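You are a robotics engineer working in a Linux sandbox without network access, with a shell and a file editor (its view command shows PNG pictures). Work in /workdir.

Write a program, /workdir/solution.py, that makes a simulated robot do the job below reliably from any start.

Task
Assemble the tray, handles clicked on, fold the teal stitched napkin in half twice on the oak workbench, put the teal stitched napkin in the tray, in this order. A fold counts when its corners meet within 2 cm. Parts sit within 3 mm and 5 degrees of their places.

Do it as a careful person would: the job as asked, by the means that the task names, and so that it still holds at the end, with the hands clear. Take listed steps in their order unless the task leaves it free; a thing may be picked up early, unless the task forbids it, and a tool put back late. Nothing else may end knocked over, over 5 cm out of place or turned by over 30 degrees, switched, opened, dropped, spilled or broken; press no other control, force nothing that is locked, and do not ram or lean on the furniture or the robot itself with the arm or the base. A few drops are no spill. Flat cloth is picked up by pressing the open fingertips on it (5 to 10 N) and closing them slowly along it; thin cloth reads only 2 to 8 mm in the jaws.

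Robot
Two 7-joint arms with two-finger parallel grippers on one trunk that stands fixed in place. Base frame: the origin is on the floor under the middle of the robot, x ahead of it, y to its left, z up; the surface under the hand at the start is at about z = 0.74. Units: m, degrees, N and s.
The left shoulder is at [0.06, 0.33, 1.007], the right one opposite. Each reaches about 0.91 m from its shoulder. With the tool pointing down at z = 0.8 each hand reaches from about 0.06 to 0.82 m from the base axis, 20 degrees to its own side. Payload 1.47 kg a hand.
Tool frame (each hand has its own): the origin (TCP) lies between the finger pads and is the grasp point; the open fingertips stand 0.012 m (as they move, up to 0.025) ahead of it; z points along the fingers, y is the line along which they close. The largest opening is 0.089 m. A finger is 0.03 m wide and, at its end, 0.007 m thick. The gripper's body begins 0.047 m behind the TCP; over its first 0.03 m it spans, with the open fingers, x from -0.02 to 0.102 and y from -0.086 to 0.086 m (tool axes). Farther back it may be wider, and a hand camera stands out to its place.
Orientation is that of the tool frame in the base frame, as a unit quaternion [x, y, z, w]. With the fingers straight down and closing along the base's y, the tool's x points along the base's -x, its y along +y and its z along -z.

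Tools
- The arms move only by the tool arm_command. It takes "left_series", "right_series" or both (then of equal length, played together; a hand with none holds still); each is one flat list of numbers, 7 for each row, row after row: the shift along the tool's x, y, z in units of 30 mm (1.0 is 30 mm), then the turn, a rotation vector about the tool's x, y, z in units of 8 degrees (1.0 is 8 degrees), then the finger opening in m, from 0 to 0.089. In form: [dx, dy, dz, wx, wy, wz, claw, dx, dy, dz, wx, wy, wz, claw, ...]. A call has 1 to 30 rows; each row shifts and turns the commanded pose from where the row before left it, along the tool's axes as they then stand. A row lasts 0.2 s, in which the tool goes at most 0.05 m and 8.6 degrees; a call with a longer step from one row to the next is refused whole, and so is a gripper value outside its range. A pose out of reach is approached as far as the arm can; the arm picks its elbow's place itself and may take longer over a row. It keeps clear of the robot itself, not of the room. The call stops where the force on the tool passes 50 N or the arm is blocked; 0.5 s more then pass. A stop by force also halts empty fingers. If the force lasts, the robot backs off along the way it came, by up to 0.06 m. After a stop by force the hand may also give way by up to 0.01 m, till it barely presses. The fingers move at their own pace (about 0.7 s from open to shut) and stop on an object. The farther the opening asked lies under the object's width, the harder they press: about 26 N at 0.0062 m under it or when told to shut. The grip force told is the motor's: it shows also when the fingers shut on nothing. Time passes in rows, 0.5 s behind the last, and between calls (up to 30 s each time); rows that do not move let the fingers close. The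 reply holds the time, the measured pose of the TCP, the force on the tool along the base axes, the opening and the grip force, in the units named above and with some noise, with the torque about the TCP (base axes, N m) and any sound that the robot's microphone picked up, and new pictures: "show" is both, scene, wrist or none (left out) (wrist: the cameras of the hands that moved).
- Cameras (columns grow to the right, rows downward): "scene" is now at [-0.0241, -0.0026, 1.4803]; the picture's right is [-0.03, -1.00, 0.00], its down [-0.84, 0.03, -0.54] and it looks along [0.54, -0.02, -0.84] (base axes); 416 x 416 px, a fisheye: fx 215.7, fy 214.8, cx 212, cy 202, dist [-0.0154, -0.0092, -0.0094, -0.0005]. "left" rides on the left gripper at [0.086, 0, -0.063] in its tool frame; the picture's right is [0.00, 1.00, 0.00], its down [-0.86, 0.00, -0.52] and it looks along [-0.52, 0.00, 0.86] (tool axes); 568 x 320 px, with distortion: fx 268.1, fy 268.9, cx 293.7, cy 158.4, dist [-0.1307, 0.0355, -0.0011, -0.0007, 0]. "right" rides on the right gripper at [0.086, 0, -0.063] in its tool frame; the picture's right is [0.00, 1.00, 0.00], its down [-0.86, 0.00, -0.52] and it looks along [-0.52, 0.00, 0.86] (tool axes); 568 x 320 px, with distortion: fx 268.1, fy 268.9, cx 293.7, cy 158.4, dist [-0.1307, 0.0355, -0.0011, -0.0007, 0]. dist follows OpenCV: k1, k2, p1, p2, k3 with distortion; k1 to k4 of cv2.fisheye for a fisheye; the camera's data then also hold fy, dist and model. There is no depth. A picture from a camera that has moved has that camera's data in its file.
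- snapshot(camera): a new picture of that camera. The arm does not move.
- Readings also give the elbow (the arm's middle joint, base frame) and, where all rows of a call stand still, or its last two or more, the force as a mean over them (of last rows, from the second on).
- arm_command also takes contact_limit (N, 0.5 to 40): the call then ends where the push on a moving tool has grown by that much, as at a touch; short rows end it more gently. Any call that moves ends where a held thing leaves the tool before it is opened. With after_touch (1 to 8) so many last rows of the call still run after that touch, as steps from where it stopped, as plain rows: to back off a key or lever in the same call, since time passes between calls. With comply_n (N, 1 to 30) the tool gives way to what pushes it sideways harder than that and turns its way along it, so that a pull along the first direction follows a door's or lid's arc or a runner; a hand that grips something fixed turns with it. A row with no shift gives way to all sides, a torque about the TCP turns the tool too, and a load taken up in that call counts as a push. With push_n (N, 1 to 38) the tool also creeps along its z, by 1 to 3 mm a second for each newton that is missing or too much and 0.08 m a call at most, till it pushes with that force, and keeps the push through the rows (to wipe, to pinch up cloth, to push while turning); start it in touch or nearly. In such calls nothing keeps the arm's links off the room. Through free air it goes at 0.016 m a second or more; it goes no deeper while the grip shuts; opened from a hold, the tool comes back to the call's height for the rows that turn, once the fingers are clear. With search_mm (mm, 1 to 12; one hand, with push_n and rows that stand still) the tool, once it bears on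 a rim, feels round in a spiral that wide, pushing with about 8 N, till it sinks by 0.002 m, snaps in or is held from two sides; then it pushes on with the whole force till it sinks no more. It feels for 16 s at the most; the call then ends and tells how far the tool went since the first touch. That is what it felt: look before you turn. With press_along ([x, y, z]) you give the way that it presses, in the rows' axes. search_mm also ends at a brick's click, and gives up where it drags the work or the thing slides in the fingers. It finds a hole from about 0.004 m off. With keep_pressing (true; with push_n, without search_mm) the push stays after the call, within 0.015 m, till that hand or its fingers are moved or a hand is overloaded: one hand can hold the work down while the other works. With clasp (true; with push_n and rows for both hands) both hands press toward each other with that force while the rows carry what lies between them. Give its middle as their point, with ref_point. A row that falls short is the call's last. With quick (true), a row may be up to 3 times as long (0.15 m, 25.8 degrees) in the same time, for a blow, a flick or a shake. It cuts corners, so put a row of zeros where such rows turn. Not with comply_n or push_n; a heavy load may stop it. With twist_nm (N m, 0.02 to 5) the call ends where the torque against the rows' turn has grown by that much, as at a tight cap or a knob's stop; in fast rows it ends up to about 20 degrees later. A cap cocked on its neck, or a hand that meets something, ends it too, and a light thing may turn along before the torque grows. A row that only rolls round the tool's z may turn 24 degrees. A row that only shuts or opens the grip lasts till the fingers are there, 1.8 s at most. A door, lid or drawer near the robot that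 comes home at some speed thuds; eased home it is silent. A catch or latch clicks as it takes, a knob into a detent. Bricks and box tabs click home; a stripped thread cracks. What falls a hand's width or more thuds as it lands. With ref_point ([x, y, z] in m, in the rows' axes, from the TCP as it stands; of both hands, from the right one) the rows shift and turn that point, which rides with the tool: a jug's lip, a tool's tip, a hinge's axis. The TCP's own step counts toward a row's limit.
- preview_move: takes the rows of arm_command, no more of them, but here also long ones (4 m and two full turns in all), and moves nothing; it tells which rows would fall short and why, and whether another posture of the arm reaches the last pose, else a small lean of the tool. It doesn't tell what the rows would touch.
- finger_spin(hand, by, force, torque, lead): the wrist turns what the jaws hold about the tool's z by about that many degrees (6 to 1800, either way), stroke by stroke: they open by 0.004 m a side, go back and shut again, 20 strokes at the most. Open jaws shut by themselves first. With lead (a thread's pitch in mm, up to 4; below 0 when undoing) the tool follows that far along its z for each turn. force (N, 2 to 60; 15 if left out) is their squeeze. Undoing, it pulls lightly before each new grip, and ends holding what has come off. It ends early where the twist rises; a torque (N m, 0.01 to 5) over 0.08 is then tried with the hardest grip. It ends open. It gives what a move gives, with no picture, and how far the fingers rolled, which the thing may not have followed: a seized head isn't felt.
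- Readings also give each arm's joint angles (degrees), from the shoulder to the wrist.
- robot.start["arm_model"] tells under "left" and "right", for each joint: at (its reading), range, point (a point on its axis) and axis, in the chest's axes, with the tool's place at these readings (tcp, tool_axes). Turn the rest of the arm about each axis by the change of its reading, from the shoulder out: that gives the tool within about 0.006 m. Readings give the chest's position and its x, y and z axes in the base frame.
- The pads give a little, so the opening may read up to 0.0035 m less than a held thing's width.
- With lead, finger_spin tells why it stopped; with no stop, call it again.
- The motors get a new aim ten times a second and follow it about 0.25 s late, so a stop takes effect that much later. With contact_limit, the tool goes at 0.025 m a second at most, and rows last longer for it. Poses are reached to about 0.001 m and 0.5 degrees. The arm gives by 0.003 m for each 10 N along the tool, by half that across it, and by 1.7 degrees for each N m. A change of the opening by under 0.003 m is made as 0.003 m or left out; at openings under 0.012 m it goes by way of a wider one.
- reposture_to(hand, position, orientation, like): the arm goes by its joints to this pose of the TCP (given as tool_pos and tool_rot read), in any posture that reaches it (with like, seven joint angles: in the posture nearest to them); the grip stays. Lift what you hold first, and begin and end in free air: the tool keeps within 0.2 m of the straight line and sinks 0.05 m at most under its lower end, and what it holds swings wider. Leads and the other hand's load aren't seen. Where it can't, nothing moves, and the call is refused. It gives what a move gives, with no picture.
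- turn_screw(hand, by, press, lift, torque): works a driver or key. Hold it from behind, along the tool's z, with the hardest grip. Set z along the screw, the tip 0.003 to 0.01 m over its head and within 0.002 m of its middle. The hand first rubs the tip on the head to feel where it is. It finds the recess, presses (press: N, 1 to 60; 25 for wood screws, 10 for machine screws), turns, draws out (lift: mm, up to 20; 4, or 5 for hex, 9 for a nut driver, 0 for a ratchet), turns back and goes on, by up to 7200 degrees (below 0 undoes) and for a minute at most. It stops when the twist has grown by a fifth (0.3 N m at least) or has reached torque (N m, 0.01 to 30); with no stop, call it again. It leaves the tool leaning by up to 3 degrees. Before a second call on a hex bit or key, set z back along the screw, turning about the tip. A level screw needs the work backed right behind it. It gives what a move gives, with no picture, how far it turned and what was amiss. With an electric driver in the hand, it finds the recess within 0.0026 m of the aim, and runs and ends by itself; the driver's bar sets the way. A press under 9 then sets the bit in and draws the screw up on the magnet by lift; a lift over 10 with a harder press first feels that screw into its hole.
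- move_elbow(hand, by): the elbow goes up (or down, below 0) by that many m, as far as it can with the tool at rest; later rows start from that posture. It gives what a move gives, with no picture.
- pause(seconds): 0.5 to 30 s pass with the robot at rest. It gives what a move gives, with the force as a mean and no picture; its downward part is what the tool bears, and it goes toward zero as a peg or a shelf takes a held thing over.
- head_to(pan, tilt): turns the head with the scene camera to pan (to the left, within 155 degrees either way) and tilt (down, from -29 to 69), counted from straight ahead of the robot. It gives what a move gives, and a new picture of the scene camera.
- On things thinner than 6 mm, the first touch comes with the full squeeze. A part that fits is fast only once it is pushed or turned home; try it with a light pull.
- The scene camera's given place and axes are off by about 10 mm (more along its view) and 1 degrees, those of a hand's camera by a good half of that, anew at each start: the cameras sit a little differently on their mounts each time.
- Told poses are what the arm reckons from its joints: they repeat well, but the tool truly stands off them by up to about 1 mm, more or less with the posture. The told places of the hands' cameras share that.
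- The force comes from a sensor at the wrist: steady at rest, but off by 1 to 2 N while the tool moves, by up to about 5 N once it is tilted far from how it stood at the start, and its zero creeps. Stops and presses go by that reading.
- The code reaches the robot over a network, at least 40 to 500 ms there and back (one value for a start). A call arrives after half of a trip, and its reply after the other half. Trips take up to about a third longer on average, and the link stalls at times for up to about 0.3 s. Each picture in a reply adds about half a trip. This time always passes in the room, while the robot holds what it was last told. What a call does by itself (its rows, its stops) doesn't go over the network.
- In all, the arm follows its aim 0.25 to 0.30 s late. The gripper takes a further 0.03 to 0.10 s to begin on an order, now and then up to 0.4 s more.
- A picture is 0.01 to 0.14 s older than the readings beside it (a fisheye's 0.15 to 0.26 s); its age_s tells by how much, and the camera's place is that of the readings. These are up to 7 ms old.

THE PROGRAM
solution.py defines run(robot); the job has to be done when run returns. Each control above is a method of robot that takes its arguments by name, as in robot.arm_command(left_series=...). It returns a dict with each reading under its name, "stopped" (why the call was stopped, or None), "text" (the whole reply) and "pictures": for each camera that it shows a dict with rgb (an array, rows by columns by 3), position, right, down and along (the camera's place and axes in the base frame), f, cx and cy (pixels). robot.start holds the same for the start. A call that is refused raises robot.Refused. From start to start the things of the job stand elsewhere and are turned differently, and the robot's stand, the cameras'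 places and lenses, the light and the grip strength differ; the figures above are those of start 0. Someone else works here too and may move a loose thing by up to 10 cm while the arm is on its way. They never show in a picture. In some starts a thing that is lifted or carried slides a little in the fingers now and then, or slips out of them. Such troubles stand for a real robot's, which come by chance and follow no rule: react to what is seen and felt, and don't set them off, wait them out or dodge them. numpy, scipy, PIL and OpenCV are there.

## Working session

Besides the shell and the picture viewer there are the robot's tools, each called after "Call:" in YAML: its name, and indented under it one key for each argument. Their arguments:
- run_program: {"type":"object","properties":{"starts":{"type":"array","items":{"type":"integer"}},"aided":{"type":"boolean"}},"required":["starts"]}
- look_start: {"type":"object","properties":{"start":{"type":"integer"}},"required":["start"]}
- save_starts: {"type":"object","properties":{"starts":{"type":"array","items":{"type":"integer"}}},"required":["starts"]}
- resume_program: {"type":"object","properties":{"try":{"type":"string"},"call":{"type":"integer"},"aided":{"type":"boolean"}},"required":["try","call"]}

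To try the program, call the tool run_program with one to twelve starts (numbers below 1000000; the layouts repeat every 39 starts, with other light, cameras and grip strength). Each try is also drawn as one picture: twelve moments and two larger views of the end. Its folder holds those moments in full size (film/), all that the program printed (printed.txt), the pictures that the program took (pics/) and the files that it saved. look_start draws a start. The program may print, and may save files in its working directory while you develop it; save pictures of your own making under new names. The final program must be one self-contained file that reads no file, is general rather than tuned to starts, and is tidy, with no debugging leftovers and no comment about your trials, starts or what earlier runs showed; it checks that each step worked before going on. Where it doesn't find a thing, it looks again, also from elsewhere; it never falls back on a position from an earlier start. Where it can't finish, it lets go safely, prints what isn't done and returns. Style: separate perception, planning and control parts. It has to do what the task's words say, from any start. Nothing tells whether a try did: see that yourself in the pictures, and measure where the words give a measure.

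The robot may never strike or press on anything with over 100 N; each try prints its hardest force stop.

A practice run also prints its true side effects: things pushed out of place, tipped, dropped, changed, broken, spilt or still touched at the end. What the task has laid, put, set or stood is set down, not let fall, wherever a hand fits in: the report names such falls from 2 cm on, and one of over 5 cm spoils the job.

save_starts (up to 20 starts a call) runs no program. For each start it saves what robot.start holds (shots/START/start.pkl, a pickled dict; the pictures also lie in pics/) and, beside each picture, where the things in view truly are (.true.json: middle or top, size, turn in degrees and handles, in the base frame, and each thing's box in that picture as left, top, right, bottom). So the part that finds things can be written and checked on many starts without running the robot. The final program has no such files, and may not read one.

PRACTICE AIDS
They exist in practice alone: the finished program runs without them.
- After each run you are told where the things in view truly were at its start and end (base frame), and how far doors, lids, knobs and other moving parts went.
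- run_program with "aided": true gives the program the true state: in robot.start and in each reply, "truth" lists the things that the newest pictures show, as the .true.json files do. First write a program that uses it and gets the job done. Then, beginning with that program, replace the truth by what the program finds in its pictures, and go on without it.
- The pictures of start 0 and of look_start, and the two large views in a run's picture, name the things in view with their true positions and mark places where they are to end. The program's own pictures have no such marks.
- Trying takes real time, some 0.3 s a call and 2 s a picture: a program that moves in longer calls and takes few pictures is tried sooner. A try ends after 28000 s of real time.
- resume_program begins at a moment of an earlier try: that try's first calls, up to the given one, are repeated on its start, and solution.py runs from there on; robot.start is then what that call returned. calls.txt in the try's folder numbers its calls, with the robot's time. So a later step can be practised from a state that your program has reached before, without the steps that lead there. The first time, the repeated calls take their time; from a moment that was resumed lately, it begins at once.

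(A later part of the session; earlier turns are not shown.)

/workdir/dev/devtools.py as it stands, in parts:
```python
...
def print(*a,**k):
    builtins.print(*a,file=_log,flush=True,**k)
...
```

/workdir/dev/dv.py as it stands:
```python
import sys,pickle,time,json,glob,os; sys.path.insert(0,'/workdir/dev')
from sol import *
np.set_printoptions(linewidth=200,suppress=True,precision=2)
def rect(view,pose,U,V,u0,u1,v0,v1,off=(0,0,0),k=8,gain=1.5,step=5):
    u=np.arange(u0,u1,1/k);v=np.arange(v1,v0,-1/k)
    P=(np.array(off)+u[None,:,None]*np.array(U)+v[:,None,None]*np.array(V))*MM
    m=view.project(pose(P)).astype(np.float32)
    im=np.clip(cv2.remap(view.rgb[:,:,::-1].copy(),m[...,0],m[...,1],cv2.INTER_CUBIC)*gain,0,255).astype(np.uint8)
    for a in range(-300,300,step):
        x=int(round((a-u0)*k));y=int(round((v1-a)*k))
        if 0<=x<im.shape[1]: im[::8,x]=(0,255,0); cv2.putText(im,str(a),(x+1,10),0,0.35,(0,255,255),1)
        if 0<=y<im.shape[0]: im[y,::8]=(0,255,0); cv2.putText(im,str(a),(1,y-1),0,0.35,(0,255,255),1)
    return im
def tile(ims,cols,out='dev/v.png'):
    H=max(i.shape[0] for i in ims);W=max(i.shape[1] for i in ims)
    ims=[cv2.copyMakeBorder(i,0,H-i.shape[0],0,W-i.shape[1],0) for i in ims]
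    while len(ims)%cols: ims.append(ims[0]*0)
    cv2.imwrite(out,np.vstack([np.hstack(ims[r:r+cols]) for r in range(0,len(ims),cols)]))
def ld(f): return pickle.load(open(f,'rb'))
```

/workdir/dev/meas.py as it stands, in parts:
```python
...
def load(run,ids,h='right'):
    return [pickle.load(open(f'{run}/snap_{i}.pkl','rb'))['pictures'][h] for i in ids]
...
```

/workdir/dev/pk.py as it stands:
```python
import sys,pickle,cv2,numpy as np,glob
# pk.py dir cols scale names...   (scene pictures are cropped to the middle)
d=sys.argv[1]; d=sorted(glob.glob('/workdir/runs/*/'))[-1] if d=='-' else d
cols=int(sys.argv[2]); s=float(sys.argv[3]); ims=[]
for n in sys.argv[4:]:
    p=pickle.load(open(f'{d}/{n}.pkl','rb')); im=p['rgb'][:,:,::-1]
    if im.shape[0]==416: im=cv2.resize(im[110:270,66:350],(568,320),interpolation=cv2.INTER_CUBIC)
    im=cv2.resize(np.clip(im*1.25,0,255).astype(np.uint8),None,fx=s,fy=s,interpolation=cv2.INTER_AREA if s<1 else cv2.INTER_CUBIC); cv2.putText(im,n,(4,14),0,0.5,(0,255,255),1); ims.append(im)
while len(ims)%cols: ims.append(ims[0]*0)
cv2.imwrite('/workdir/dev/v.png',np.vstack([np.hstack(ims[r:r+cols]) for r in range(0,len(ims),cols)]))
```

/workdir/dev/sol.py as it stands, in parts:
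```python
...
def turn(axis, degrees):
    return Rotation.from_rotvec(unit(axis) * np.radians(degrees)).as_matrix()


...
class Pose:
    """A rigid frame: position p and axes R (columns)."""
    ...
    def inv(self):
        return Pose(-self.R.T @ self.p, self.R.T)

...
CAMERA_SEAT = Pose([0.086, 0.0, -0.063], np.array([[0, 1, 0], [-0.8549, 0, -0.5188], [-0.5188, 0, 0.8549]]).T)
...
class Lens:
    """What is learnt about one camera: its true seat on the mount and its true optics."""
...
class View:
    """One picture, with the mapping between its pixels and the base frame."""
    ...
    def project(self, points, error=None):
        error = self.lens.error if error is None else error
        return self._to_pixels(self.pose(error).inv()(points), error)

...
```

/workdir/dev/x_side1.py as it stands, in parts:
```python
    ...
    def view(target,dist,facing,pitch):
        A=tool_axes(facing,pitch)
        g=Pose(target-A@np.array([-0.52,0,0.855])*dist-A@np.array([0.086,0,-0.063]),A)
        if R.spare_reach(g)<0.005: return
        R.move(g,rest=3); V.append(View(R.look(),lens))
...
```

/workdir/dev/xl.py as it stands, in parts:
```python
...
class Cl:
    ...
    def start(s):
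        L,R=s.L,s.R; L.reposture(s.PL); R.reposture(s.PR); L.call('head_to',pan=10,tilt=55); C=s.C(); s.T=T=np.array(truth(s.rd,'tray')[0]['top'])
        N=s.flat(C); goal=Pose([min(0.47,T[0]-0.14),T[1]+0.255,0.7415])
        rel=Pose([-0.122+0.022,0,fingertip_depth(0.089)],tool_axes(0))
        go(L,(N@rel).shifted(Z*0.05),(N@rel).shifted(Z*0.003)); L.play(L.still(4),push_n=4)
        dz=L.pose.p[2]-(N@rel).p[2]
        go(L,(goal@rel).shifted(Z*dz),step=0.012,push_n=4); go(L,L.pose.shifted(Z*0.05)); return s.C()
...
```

View /workdir/dev/v.png

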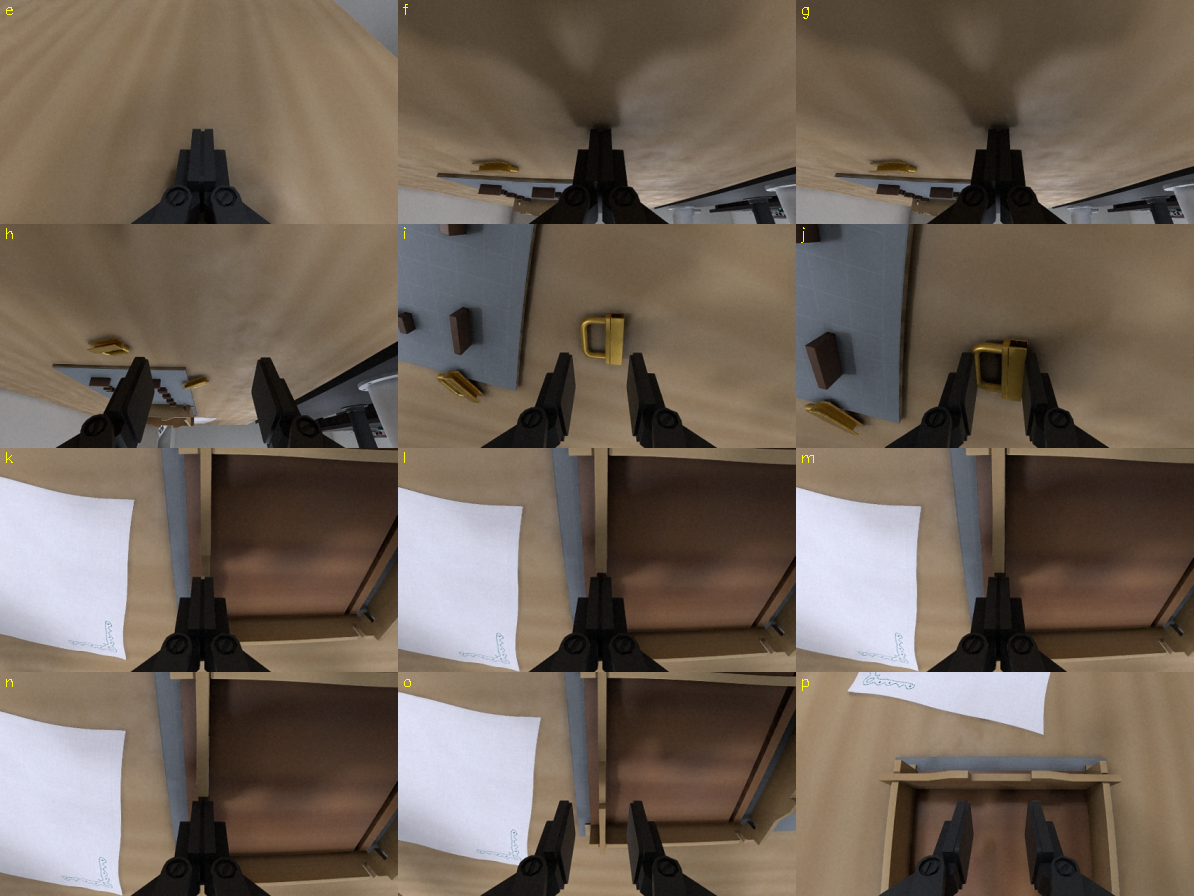

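```bash
cd /workdir; grep -E "^(calib|[a-e][0-3] )" runs/009_start0/log.txt | cut -c1-330 | grep -E "^(calib|[bde])" | sed 's/, /,/g'; python3 dev/pk.py runs/009_start0 3 0.7 a0 b0 c0 a2 b2 c2 b3 c3 e3; python3 - <<'E'
import pickle
d=pickle.load(open('/workdir/shots/0/start.pkl','rb'))
print(d.keys()); print(d['pictures']['scene'].keys()); print(d['arm_model']['right']['range'])
E
```

```text
calib [ 1.04  4.83 -0.86] [-0.41  0.2  -0.15] [ 0.26  2.03 -0.52] 0.18
b0 [([0.588,-0.17,0.767],0.0,0,[0.746,0.788]),([0.589,-0.215,0.824],0.0,0,[0.807,0.841]),([0.588,-0.262,0.767],0.0,0,[0.746,0.788]),([0.588,-0.308,0.763],0.0,0,[0.746,0.78])] [0.5792,-0.2141,0.8479] [0.1,0.3,-0.3] 0.0061
d0 [([0.588,-0.17,0.767],0.0,0,[0.746,0.788]),([0.672,-0.023,0.767],90.0,0,[0.75,0.784]),([0.588,-0.262,0.767],0.0,0,[0.746,0.788]),([0.588,-0.308,0.763],0.0,0,[0.746,0.78])] [0.6719,-0.0328,0.7936] [0.0,0.1,0.6] 0.0061
e0 [([0.588,-0.17,0.767],0.0,0,[0.746,0.788]),([0.672,-0.023,0.767],90.0,0,[0.75,0.784]),([0.588,-0.262,0.767],0.0,0,[0.746,0.788]),([0.588,-0.308,0.763],0.0,0,[0.746,0.78])] [0.6712,-0.0332,0.8618] [-0.3,0.1,0.2] 0.0261
b1 [([0.588,-0.17,0.767],0.0,0,[0.746,0.788]),([0.672,-0.023,0.767],90.0,0,[0.75,0.784]),([0.588,-0.262,0.767],0.0,0,[0.746,0.788]),([0.589,-0.307,0.823],0.0,0,[0.806,0.841])] [0.589,-0.3065,0.8441] [-0.2,0.2,-0.1] 0.0061
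d1 [([0.588,-0.17,0.767],0.0,0,[0.746,0.788]),([0.672,-0.023,0.767],90.0,0,[0.75,0.784]),([0.588,-0.262,0.767],0.0,0,[0.746,0.788]),([0.505,-0.023,0.767],90.0,0,[0.75,0.784])] [0.5054,-0.0227,0.7876] [-2.3,0.0,1.3] 0.0061
e1 [([0.588,-0.17,0.767],0.0,0,[0.746,0.788]),([0.672,-0.023,0.767],90.0,0,[0.75,0.784]),([0.588,-0.262,0.767],0.0,0,[0.746,0.788]),([0.505,-0.023,0.767],90.0,0,[0.75,0.784])] [0.5052,-0.0233,0.8579] [-0.3,0.0,0.0] 0.0261
b2 [([0.587,-0.169,0.827],0.0,0,[0.806,0.848]),([0.672,-0.023,0.767],90.0,0,[0.75,0.784]),([0.588,-0.262,0.767],0.0,0,[0.746,0.788]),([0.505,-0.023,0.767],90.0,0,[0.75,0.784])] [0.5782,-0.1681,0.8477] [0.0,0.0,-0.4] 0.0061
d2 [([0.588,0.059,0.771],0.0,0,[0.75,0.792]),([0.671,-0.025,0.767],90.0,0,[0.75,0.784]),([0.588,-0.262,0.767],0.0,0,[0.746,0.788]),([0.505,-0.025,0.767],90.0,0,[0.75,0.784])] [0.5781,0.0599,0.7919] [-0.4,-0.7,3.0] 0.0061
e2 [([0.588,0.059,0.771],0.0,0,[0.75,0.792]),([0.671,-0.025,0.767],90.0,0,[0.75,0.784]),([0.588,-0.262,0.767],0.0,0,[0.746,0.788]),([0.505,-0.025,0.767],90.0,0,[0.75,0.784])] [0.5779,0.0599,0.8614] [0.1,-0.2,0.2] 0.0261
b3 [([0.588,0.059,0.771],0.0,0,[0.75,0.792]),([0.671,-0.025,0.767],90.0,0,[0.75,0.784]),([0.588,-0.261,0.826],0.0,0,[0.805,0.847]),([0.505,-0.025,0.767],90.0,0,[0.75,0.784])] [0.5893,-0.26,0.8441] [0.1,-0.1,0.0] 0.0061
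d3 [([0.588,0.059,0.771],0.0,0,[0.75,0.792]),([0.671,-0.025,0.767],90.0,0,[0.75,0.784]),([0.589,-0.143,0.767],0.0,0,[0.746,0.788]),([0.505,-0.025,0.767],90.0,0,[0.75,0.784])] [0.5883,-0.1061,0.7851] [-0.1,0.2,0.4] 0.0
e3 [([0.588,0.059,0.771],0.0,0,[0.75,0.792]),([0.671,-0.025,0.767],90.0,0,[0.75,0.784]),([0.589,-0.143,0.767],0.0,0,[0.746,0.788]),([0.505,-0.025,0.767],90.0,0,[0.75,0.784])] [0.5889,-0.1065,0.8591] [0.1,-0.1,0.1] 0.0261
dict_keys(['stopped', 'text', 'clock', 'left_tool_pos', 'left_tool_rot', 'left_force', 'left_ft_torque', 'left_grip_width', 'left_finger_force', 'left_joint angles', 'left_elbow', 'right_tool_pos', 'right_tool_rot', 'right_force', 'right_ft_torque', 'right_grip_width', 'right_finger_force', 'right_joint angles', 'right_elbow', 'chest position', 'chest axes', 'head pan, tilt', 'pictures', 'arm_model'])
dict_keys(['position', 'right', 'down', 'along', 'f', 'cx', 'cy', 'fy', 'dist', 'model', 'age_s', 'rgb'])
[[-175.0, 175.0], [-116.0, 118.0], [-175.0, 175.0], [-3.0, 181.0], [-175.0, 175.0], [-95.0, 178.0], [-175.0, 175.0]]
```

View /workdir/dev/v.png

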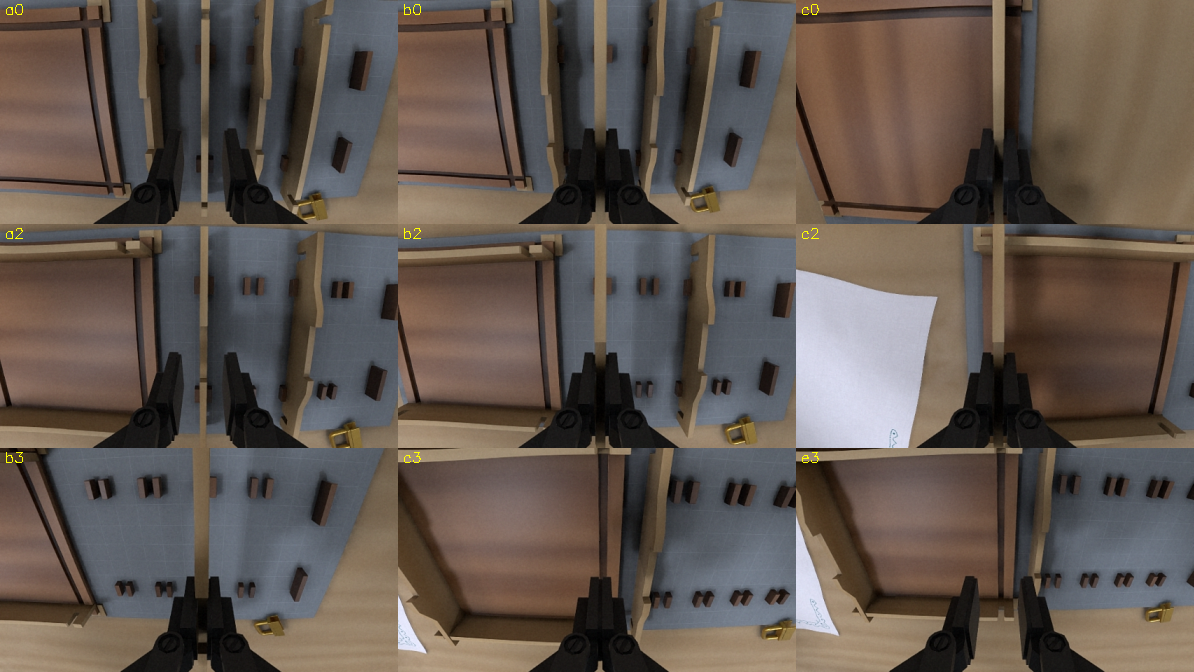

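```bash
cd /workdir; cat > dev/t_col.py <<'E'
from dv import *
ims=[]
def top(view,xs,ys,z):
    P=np.stack(np.broadcast_arrays(xs[:,None],ys[None,:],z),-1); px=view.project(P).astype(np.float32)
    return cv2.remap(view.rgb,px[...,0],px[...,1],cv2.INTER_LINEAR)
for s in range(0,39):
    d=ld(f'shots/{s}/start.pkl'); T=[t for t in json.load(open(f'shots/{s}/pics/000_scene.true.json')) if t['name']=='tray'][0]['top']
    out=[]
    for cam in('scene','right','left'):
        V=View(d['pictures'][cam],Lens()); 
        def col(x0,x1,y0,y1,z):
            im=top(V,T[0]+np.arange(x0,x1,0.003),T[1]+np.arange(y0,y1,0.003),z).reshape(-1,3); im=im[im.sum(1)>0]
            return np.log(np.median(im,0)+2) if len(im)>20 else np.full(3,np.nan)
        b=col(-0.2,-0.13,-0.6,0.05,0.74); f=lambda c:np.round([(c-b)[2]-(c-b)[0],(c-b)[0]-(c-b)[1],(c-b)[1]],2)
        out.append(f'{np.round(np.exp(b))} base{f(col(-0.06,0.06,-0.06,0.06,0.754))} board{f(col(-0.03,0.03,-0.37,-0.31,0.746))}')
    if s%3==0: print(s,' | '.join(out[:2]))
    if s in(1,3,7,9,24,33,30,14):
        V=View(d['pictures']['right'],Lens()); ims.append(np.clip(V.rgb[:,:,::-1]*1.2,0,255).astype(np.uint8))
tile(ims,2)
E
python3 dev/t_col.py
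```

```text
Traceback (most recent call last):
  File "/workdir/dev/t_col.py", line 7, in <module>
    d=ld(f'shots/{s}/start.pkl'); T=[t for t in json.load(open(f'shots/{s}/pics/000_scene.true.json')) if t['name']=='tray'][0]['top']
                                                                                                          ~^^^^^^^^
TypeError: string indices must be integers, not 'str'
```

View /workdir/dev/v.png

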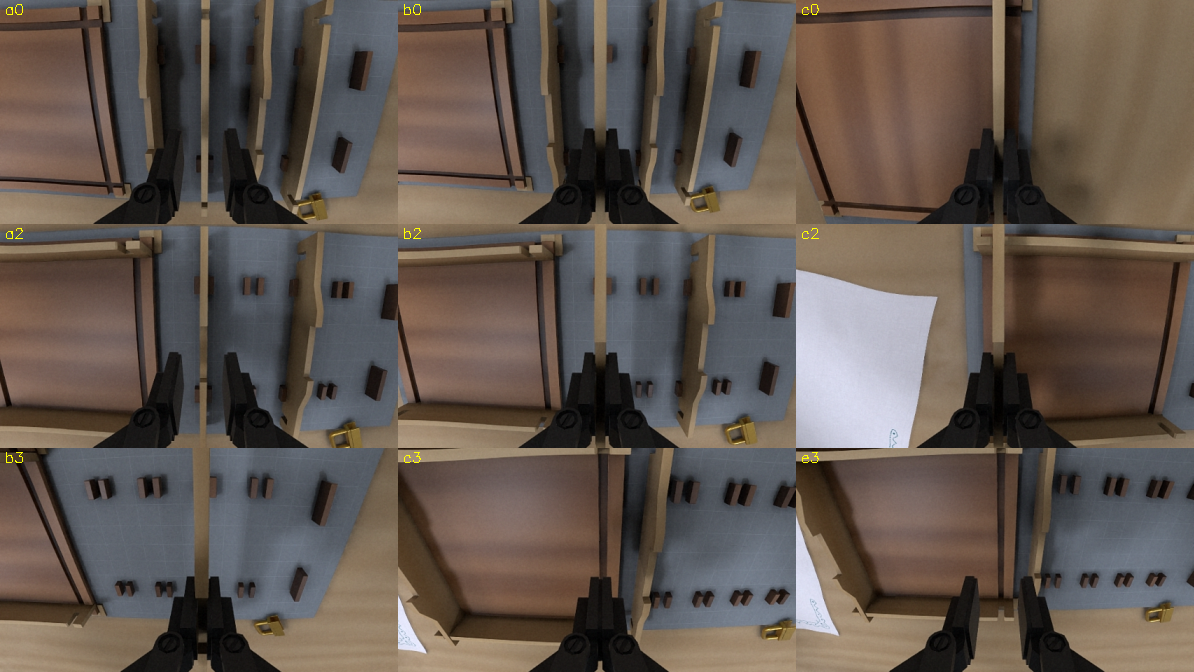

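```bash
cd /workdir; cat >> dev/dv.py <<'E'
def things(s,name=None):
    out=[]
    for cam in('scene','right','left'):
        for t in json.load(open(f'/workdir/shots/{s}/pics/000_{cam}.true.json'))['things']:
            t.pop('box',None)
            if t not in out: out.append(t)
    return [t for t in out if name is None or t['name']==name]
def bgr(V,g=1.2): return np.clip(V.rgb[:,:,::-1]*g,0,255).astype(np.uint8).copy()
E
sed -i "s/T=\[t for t in json.load.*/T=things(s,'tray')[0]['top']/" dev/t_col.py; python3 dev/t_col.py
```

```text
0 [96. 89. 74.] base[-0.22  0.17 -0.45] board[ 0.51 -0.2  -0.3 ] | [nan nan nan] base[nan nan nan] board[nan nan nan]
3 [128. 102.  75.] base[-0.24  0.17 -0.22] board[ 0.49 -0.2  -0.06] | [121.  96.  70.] base[-0.2   0.16 -0.19] board[ 0.56 -0.22 -0.08]
6 [121.  96.  73.] base[-0.19  0.15 -0.43] board[ 0.53 -0.21 -0.05] | [128. 104.  80.] base[-0.21  0.15 -0.43] board[ 0.53 -0.22  0.04]
9 [111.  97.  77.] base[-0.24  0.17 -0.25] board[ 0.54 -0.22  0.01] | [112.  95.  75.] base[nan nan nan] board[ 0.53 -0.22 -0.02]
12 [129. 104.  79.] base[-0.23  0.17 -0.34] board[ 0.44 -0.2  -0.08] | [128. 104.  79.] base[-0.21  0.16 -0.3 ] board[ 0.55 -0.22 -0.12]
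15 [136. 107.  79.] base[-0.22  0.17 -0.27] board[ 0.53 -0.22 -0.04] | [121.  98.  72.] base[-0.2   0.16 -0.22] board[ 0.32 -0.13 -1.01]
18 [134. 105.  77.] base[-0.22  0.17 -0.19] board[ 0.41 -0.17 -0.25] | [122.  96.  73.] base[-0.22  0.17 -0.19] board[ 0.13 -0.17 -0.18]
21 [113.  93.  69.] base[-0.23  0.17 -0.21] board[ 0.55 -0.22 -0.09] | [112.  89.  63.] base[-0.23  0.17 -0.19] board[ 0.33 -0.08 -1.84]
24 [121.  94.  69.] base[-0.22  0.16 -0.3 ] board[ 0.54 -0.22 -0.16] | [131. 108.  80.] base[nan nan nan] board[ 0.52 -0.21  0.04]
27 [100.  86.  69.] base[-0.23  0.17 -0.37] board[ 0.48 -0.19 -0.41] | [103.  81.  61.] base[-0.23  0.17 -0.3 ] board[ 0.52 -0.2  -0.23]
30 [121.  98.  74.] base[-0.21  0.16 -0.45] board[ 0.54 -0.23 -0.13] | [126. 103.  79.] base[-0.21  0.16 -0.4 ] board[ 0.53 -0.23 -0.08]
33 [129. 100.  74.] base[-0.23  0.17 -0.27] board[ 0.48 -0.2  -0.17] | [114.  93.  68.] base[-0.21  0.16 -0.16] board[ 0.55 -0.23 -0.  ]
36 [108.  87.  66.] base[-0.22  0.16 -0.53] board[ 0.54 -0.22 -0.04] | [110.  90.  71.] base[-0.24  0.18 -0.59] board[ 0.51 -0.21 -0.05]
```

```bash
cd /workdir; cat > dev/t_col2.py <<'E'
from dv import *
# colours of sides, brass, pegs relative to the bench in run 008 / 009
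for f in ['runs/009_start0/a0.pkl','runs/009_start0/c3.pkl','runs/011_start0/i.pkl']:
    V=View(ld(f),Lens()); L=np.log(cv2.GaussianBlur(V.rgb,(0,0),0.8)+2)
    t=np.dstack([L[...,0]-L[...,1],L[...,2]-L[...,1],L[...,1]])
    b=np.array([0.19,-0.30,4.6])
    print(f,np.median(t[250:310,540:565].reshape(-1,3),0))
    ims=globals().setdefault('ims',[])
    ims+= [bgr(V)]+[cv2.applyColorMap(np.clip(128+(t[...,i]-b[i])*k,0,255).astype(np.uint8),cv2.COLORMAP_JET) for i,k in((0,600),(1,300))]
tile([cv2.resize(i,None,fx=0.8,fy=0.8,interpolation=cv2.INTER_AREA) for i in ims],3)
E
python3 dev/t_col2.py
```

```text
runs/009_start0/a0.pkl [ 0.14 -0.2   4.51]
runs/009_start0/c3.pkl [ 0.15 -0.22  4.7 ]
runs/011_start0/i.pkl [ 0.15 -0.22  4.54]
```

View /workdir/dev/v.png

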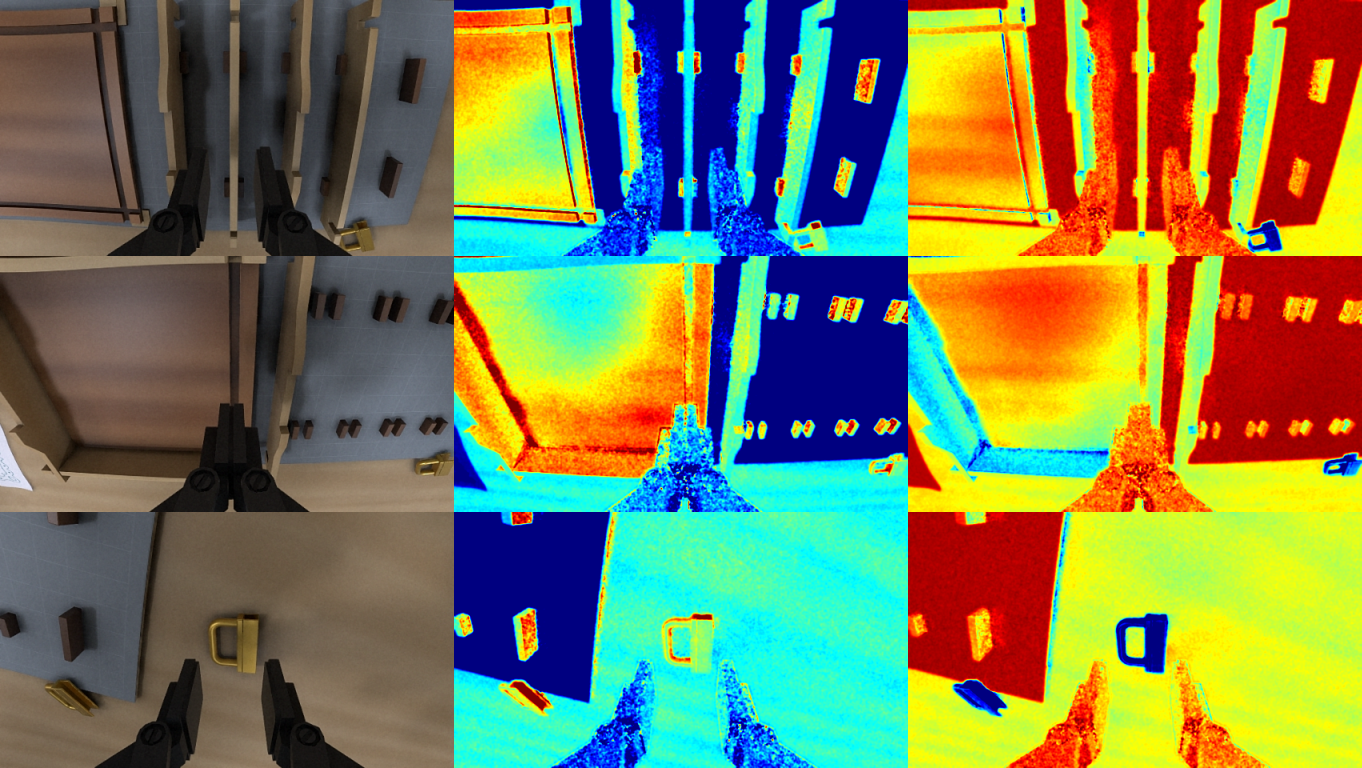

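```bash
cd /workdir; cat > dev/t_m.py <<'E'
from dv import *
err,Kp,KR=ld('runs/009_start0/cal.pkl'); lens=Lens(); lens.error=err
ims=[]
for f in ['runs/009_start0/b0.pkl','runs/011_start0/p.pkl']:
    V=View(ld(f),lens); tool=V.told@CAMERA_SEAT.inv()
    ims.append(rect(V,tool,(0,1,0),(0,0,1),-5,65,-45,30,off=(15,0,0),k=6,gain=3))
V=View(ld('runs/011_start0/i.pkl'),lens)
H=Pose([0.565,-0.4725,0.7440],turn(Z,-162)@turn(X,97))
ims.append(rect(V,H,(1,0,0),(0,0,1),-30,30,-25,25,k=9,gain=1.6))
tile(ims,3)
E
python3 dev/t_m.py
```

```text
(no output)
```

View /workdir/dev/v.png

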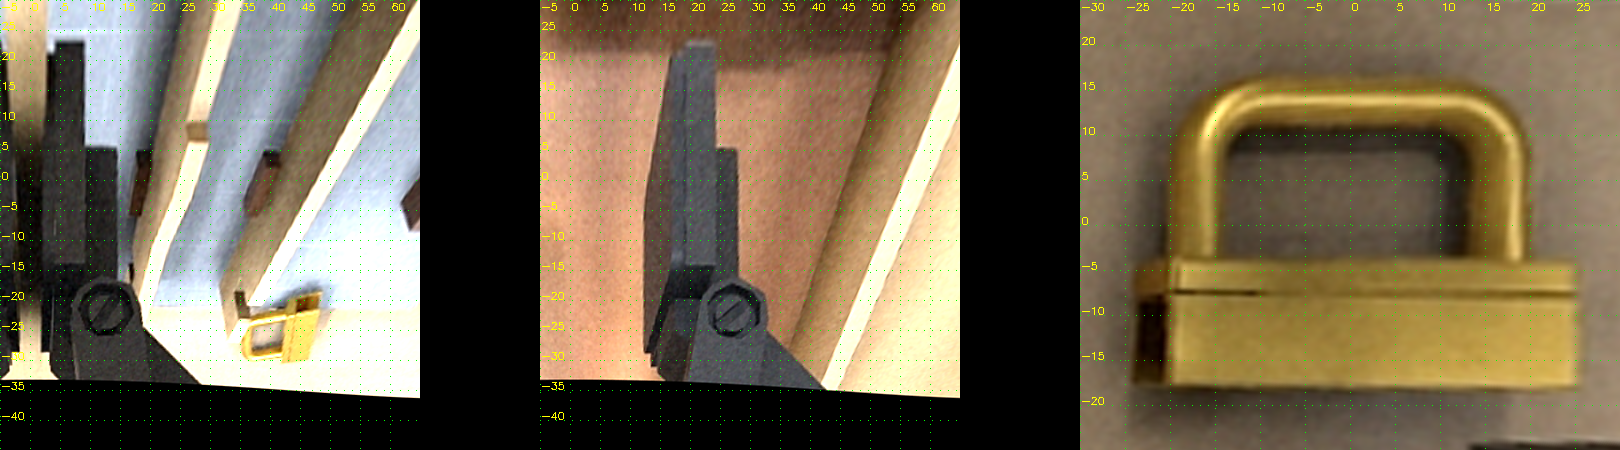

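```bash
cd /workdir; cat > dev/t_m.py <<'E'
from dv import *
err,Kp,KR=ld('runs/009_start0/cal.pkl'); lens=Lens(); lens.error=err; K=Pose(Kp,KR)
ims=[]
V=View(ld('runs/009_start0/c3.pkl'),lens)
for z in(6,14): ims.append(rect(V,K,(0,1,0),(1,0,0),-260,-170,35,80,off=(0,0,z),k=6,gain=1.8))
V=View(ld('runs/009_start0/b3.pkl'),lens)
for z in(6,22): ims.append(rect(V,K,(0,1,0),(1,0,0),-370,-280,25,80,off=(0,0,z),k=6,gain=1.8))
V=View(ld('runs/009_start0/a0.pkl'),lens)
ims.append(rect(V,K,(0,1,0),(1,0,0),-160,-70,65,110,off=(0,0,14),k=6,gain=1.8))
V=View(ld('runs/009_start0/a2.pkl'),lens)
ims.append(rect(V,K,(0,1,0),(1,0,0),-160,-70,65,110,off=(0,0,44),k=6,gain=1.8))
tile(ims,2)
E
python3 dev/t_m.py
```

```text
(no output)
```

View /workdir/dev/v.png

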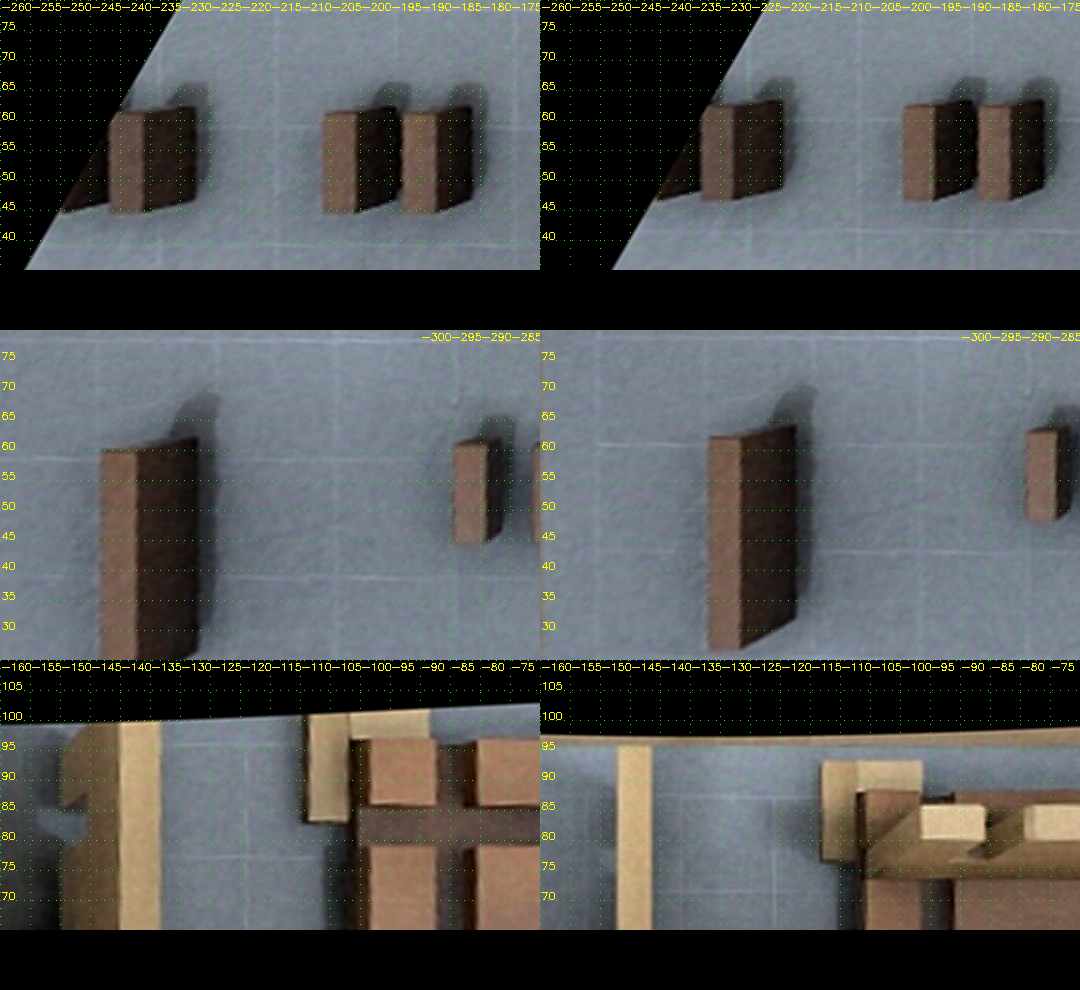

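```bash
cd /workdir; df -h . | tail -1; du -sh runs; ls runs/009_start0/pics | head -12; cat runs/009_start0/pics/$(ls runs/009_start0/pics | grep json | sed -n 8p) | tr -d ' \n' | cut -c1-500; echo; head -8 runs/009_start0/calls.txt; python3 - <<'E'
import sys; sys.path.insert(0,'dev')
from dv import *
import collections
c=collections.defaultdict(list)
for s in range(39): c[tuple(things(s,'tray')[0]['top'][:2])].append(s)
for k in sorted(c): print(k,c[k])
E
grep -h -i -E "sound|heard|thud|click" runs/*/log.txt runs/*/printed.txt | cut -c1-200 | sort | uniq -c | sort -rn | head
```

```text
/dev/vda        252G  2.1G   80G   3% /
550M	runs
000_left.json
000_left.png
000_right.json
000_right.png
000_scene.json
000_scene.png
005_right.json
005_right.png
008_right.json
008_right.png
012_right.json
012_right.png
{"position":[0.6453,-0.2128,0.9198],"right":[0.0077,-1.0,-0.0012],"down":[-0.963,-0.0078,0.2696],"along":[-0.2696,-0.001,-0.963],"f":268.1,"cx":293.7,"cy":158.4,"fy":268.9,"dist":[-0.1307,0.0355,-0.0011,-0.0007,0],"model":"radial","age_s":0.048}

1 3.6 s reposture_to
2 7.6 s reposture_to
3 10.3 s arm_command
4 10.3 s snapshot
5 14.2 s arm_command
6 14.3 s snapshot
7 21.0 s arm_command
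8 21.9 s arm_command
(0.588, -0.175) [22]
(0.588, -0.125) [27, 36]
(0.588, -0.075) [7, 13, 38]
(0.588, -0.025) [0, 1, 4, 5, 6, 19, 25, 30, 34, 37]
(0.638, -0.125) [2, 10]
(0.638, -0.075) [31]
(0.638, -0.025) [9, 33, 35]
(0.638, 0.025) [11, 17, 20, 32]
(0.688, -0.175) [23]
(0.688, -0.125) [12, 14, 16, 18]
(0.688, -0.075) [3, 8, 15, 28, 29]
(0.688, -0.025) [21]
(0.688, 0.025) [24, 26]
```

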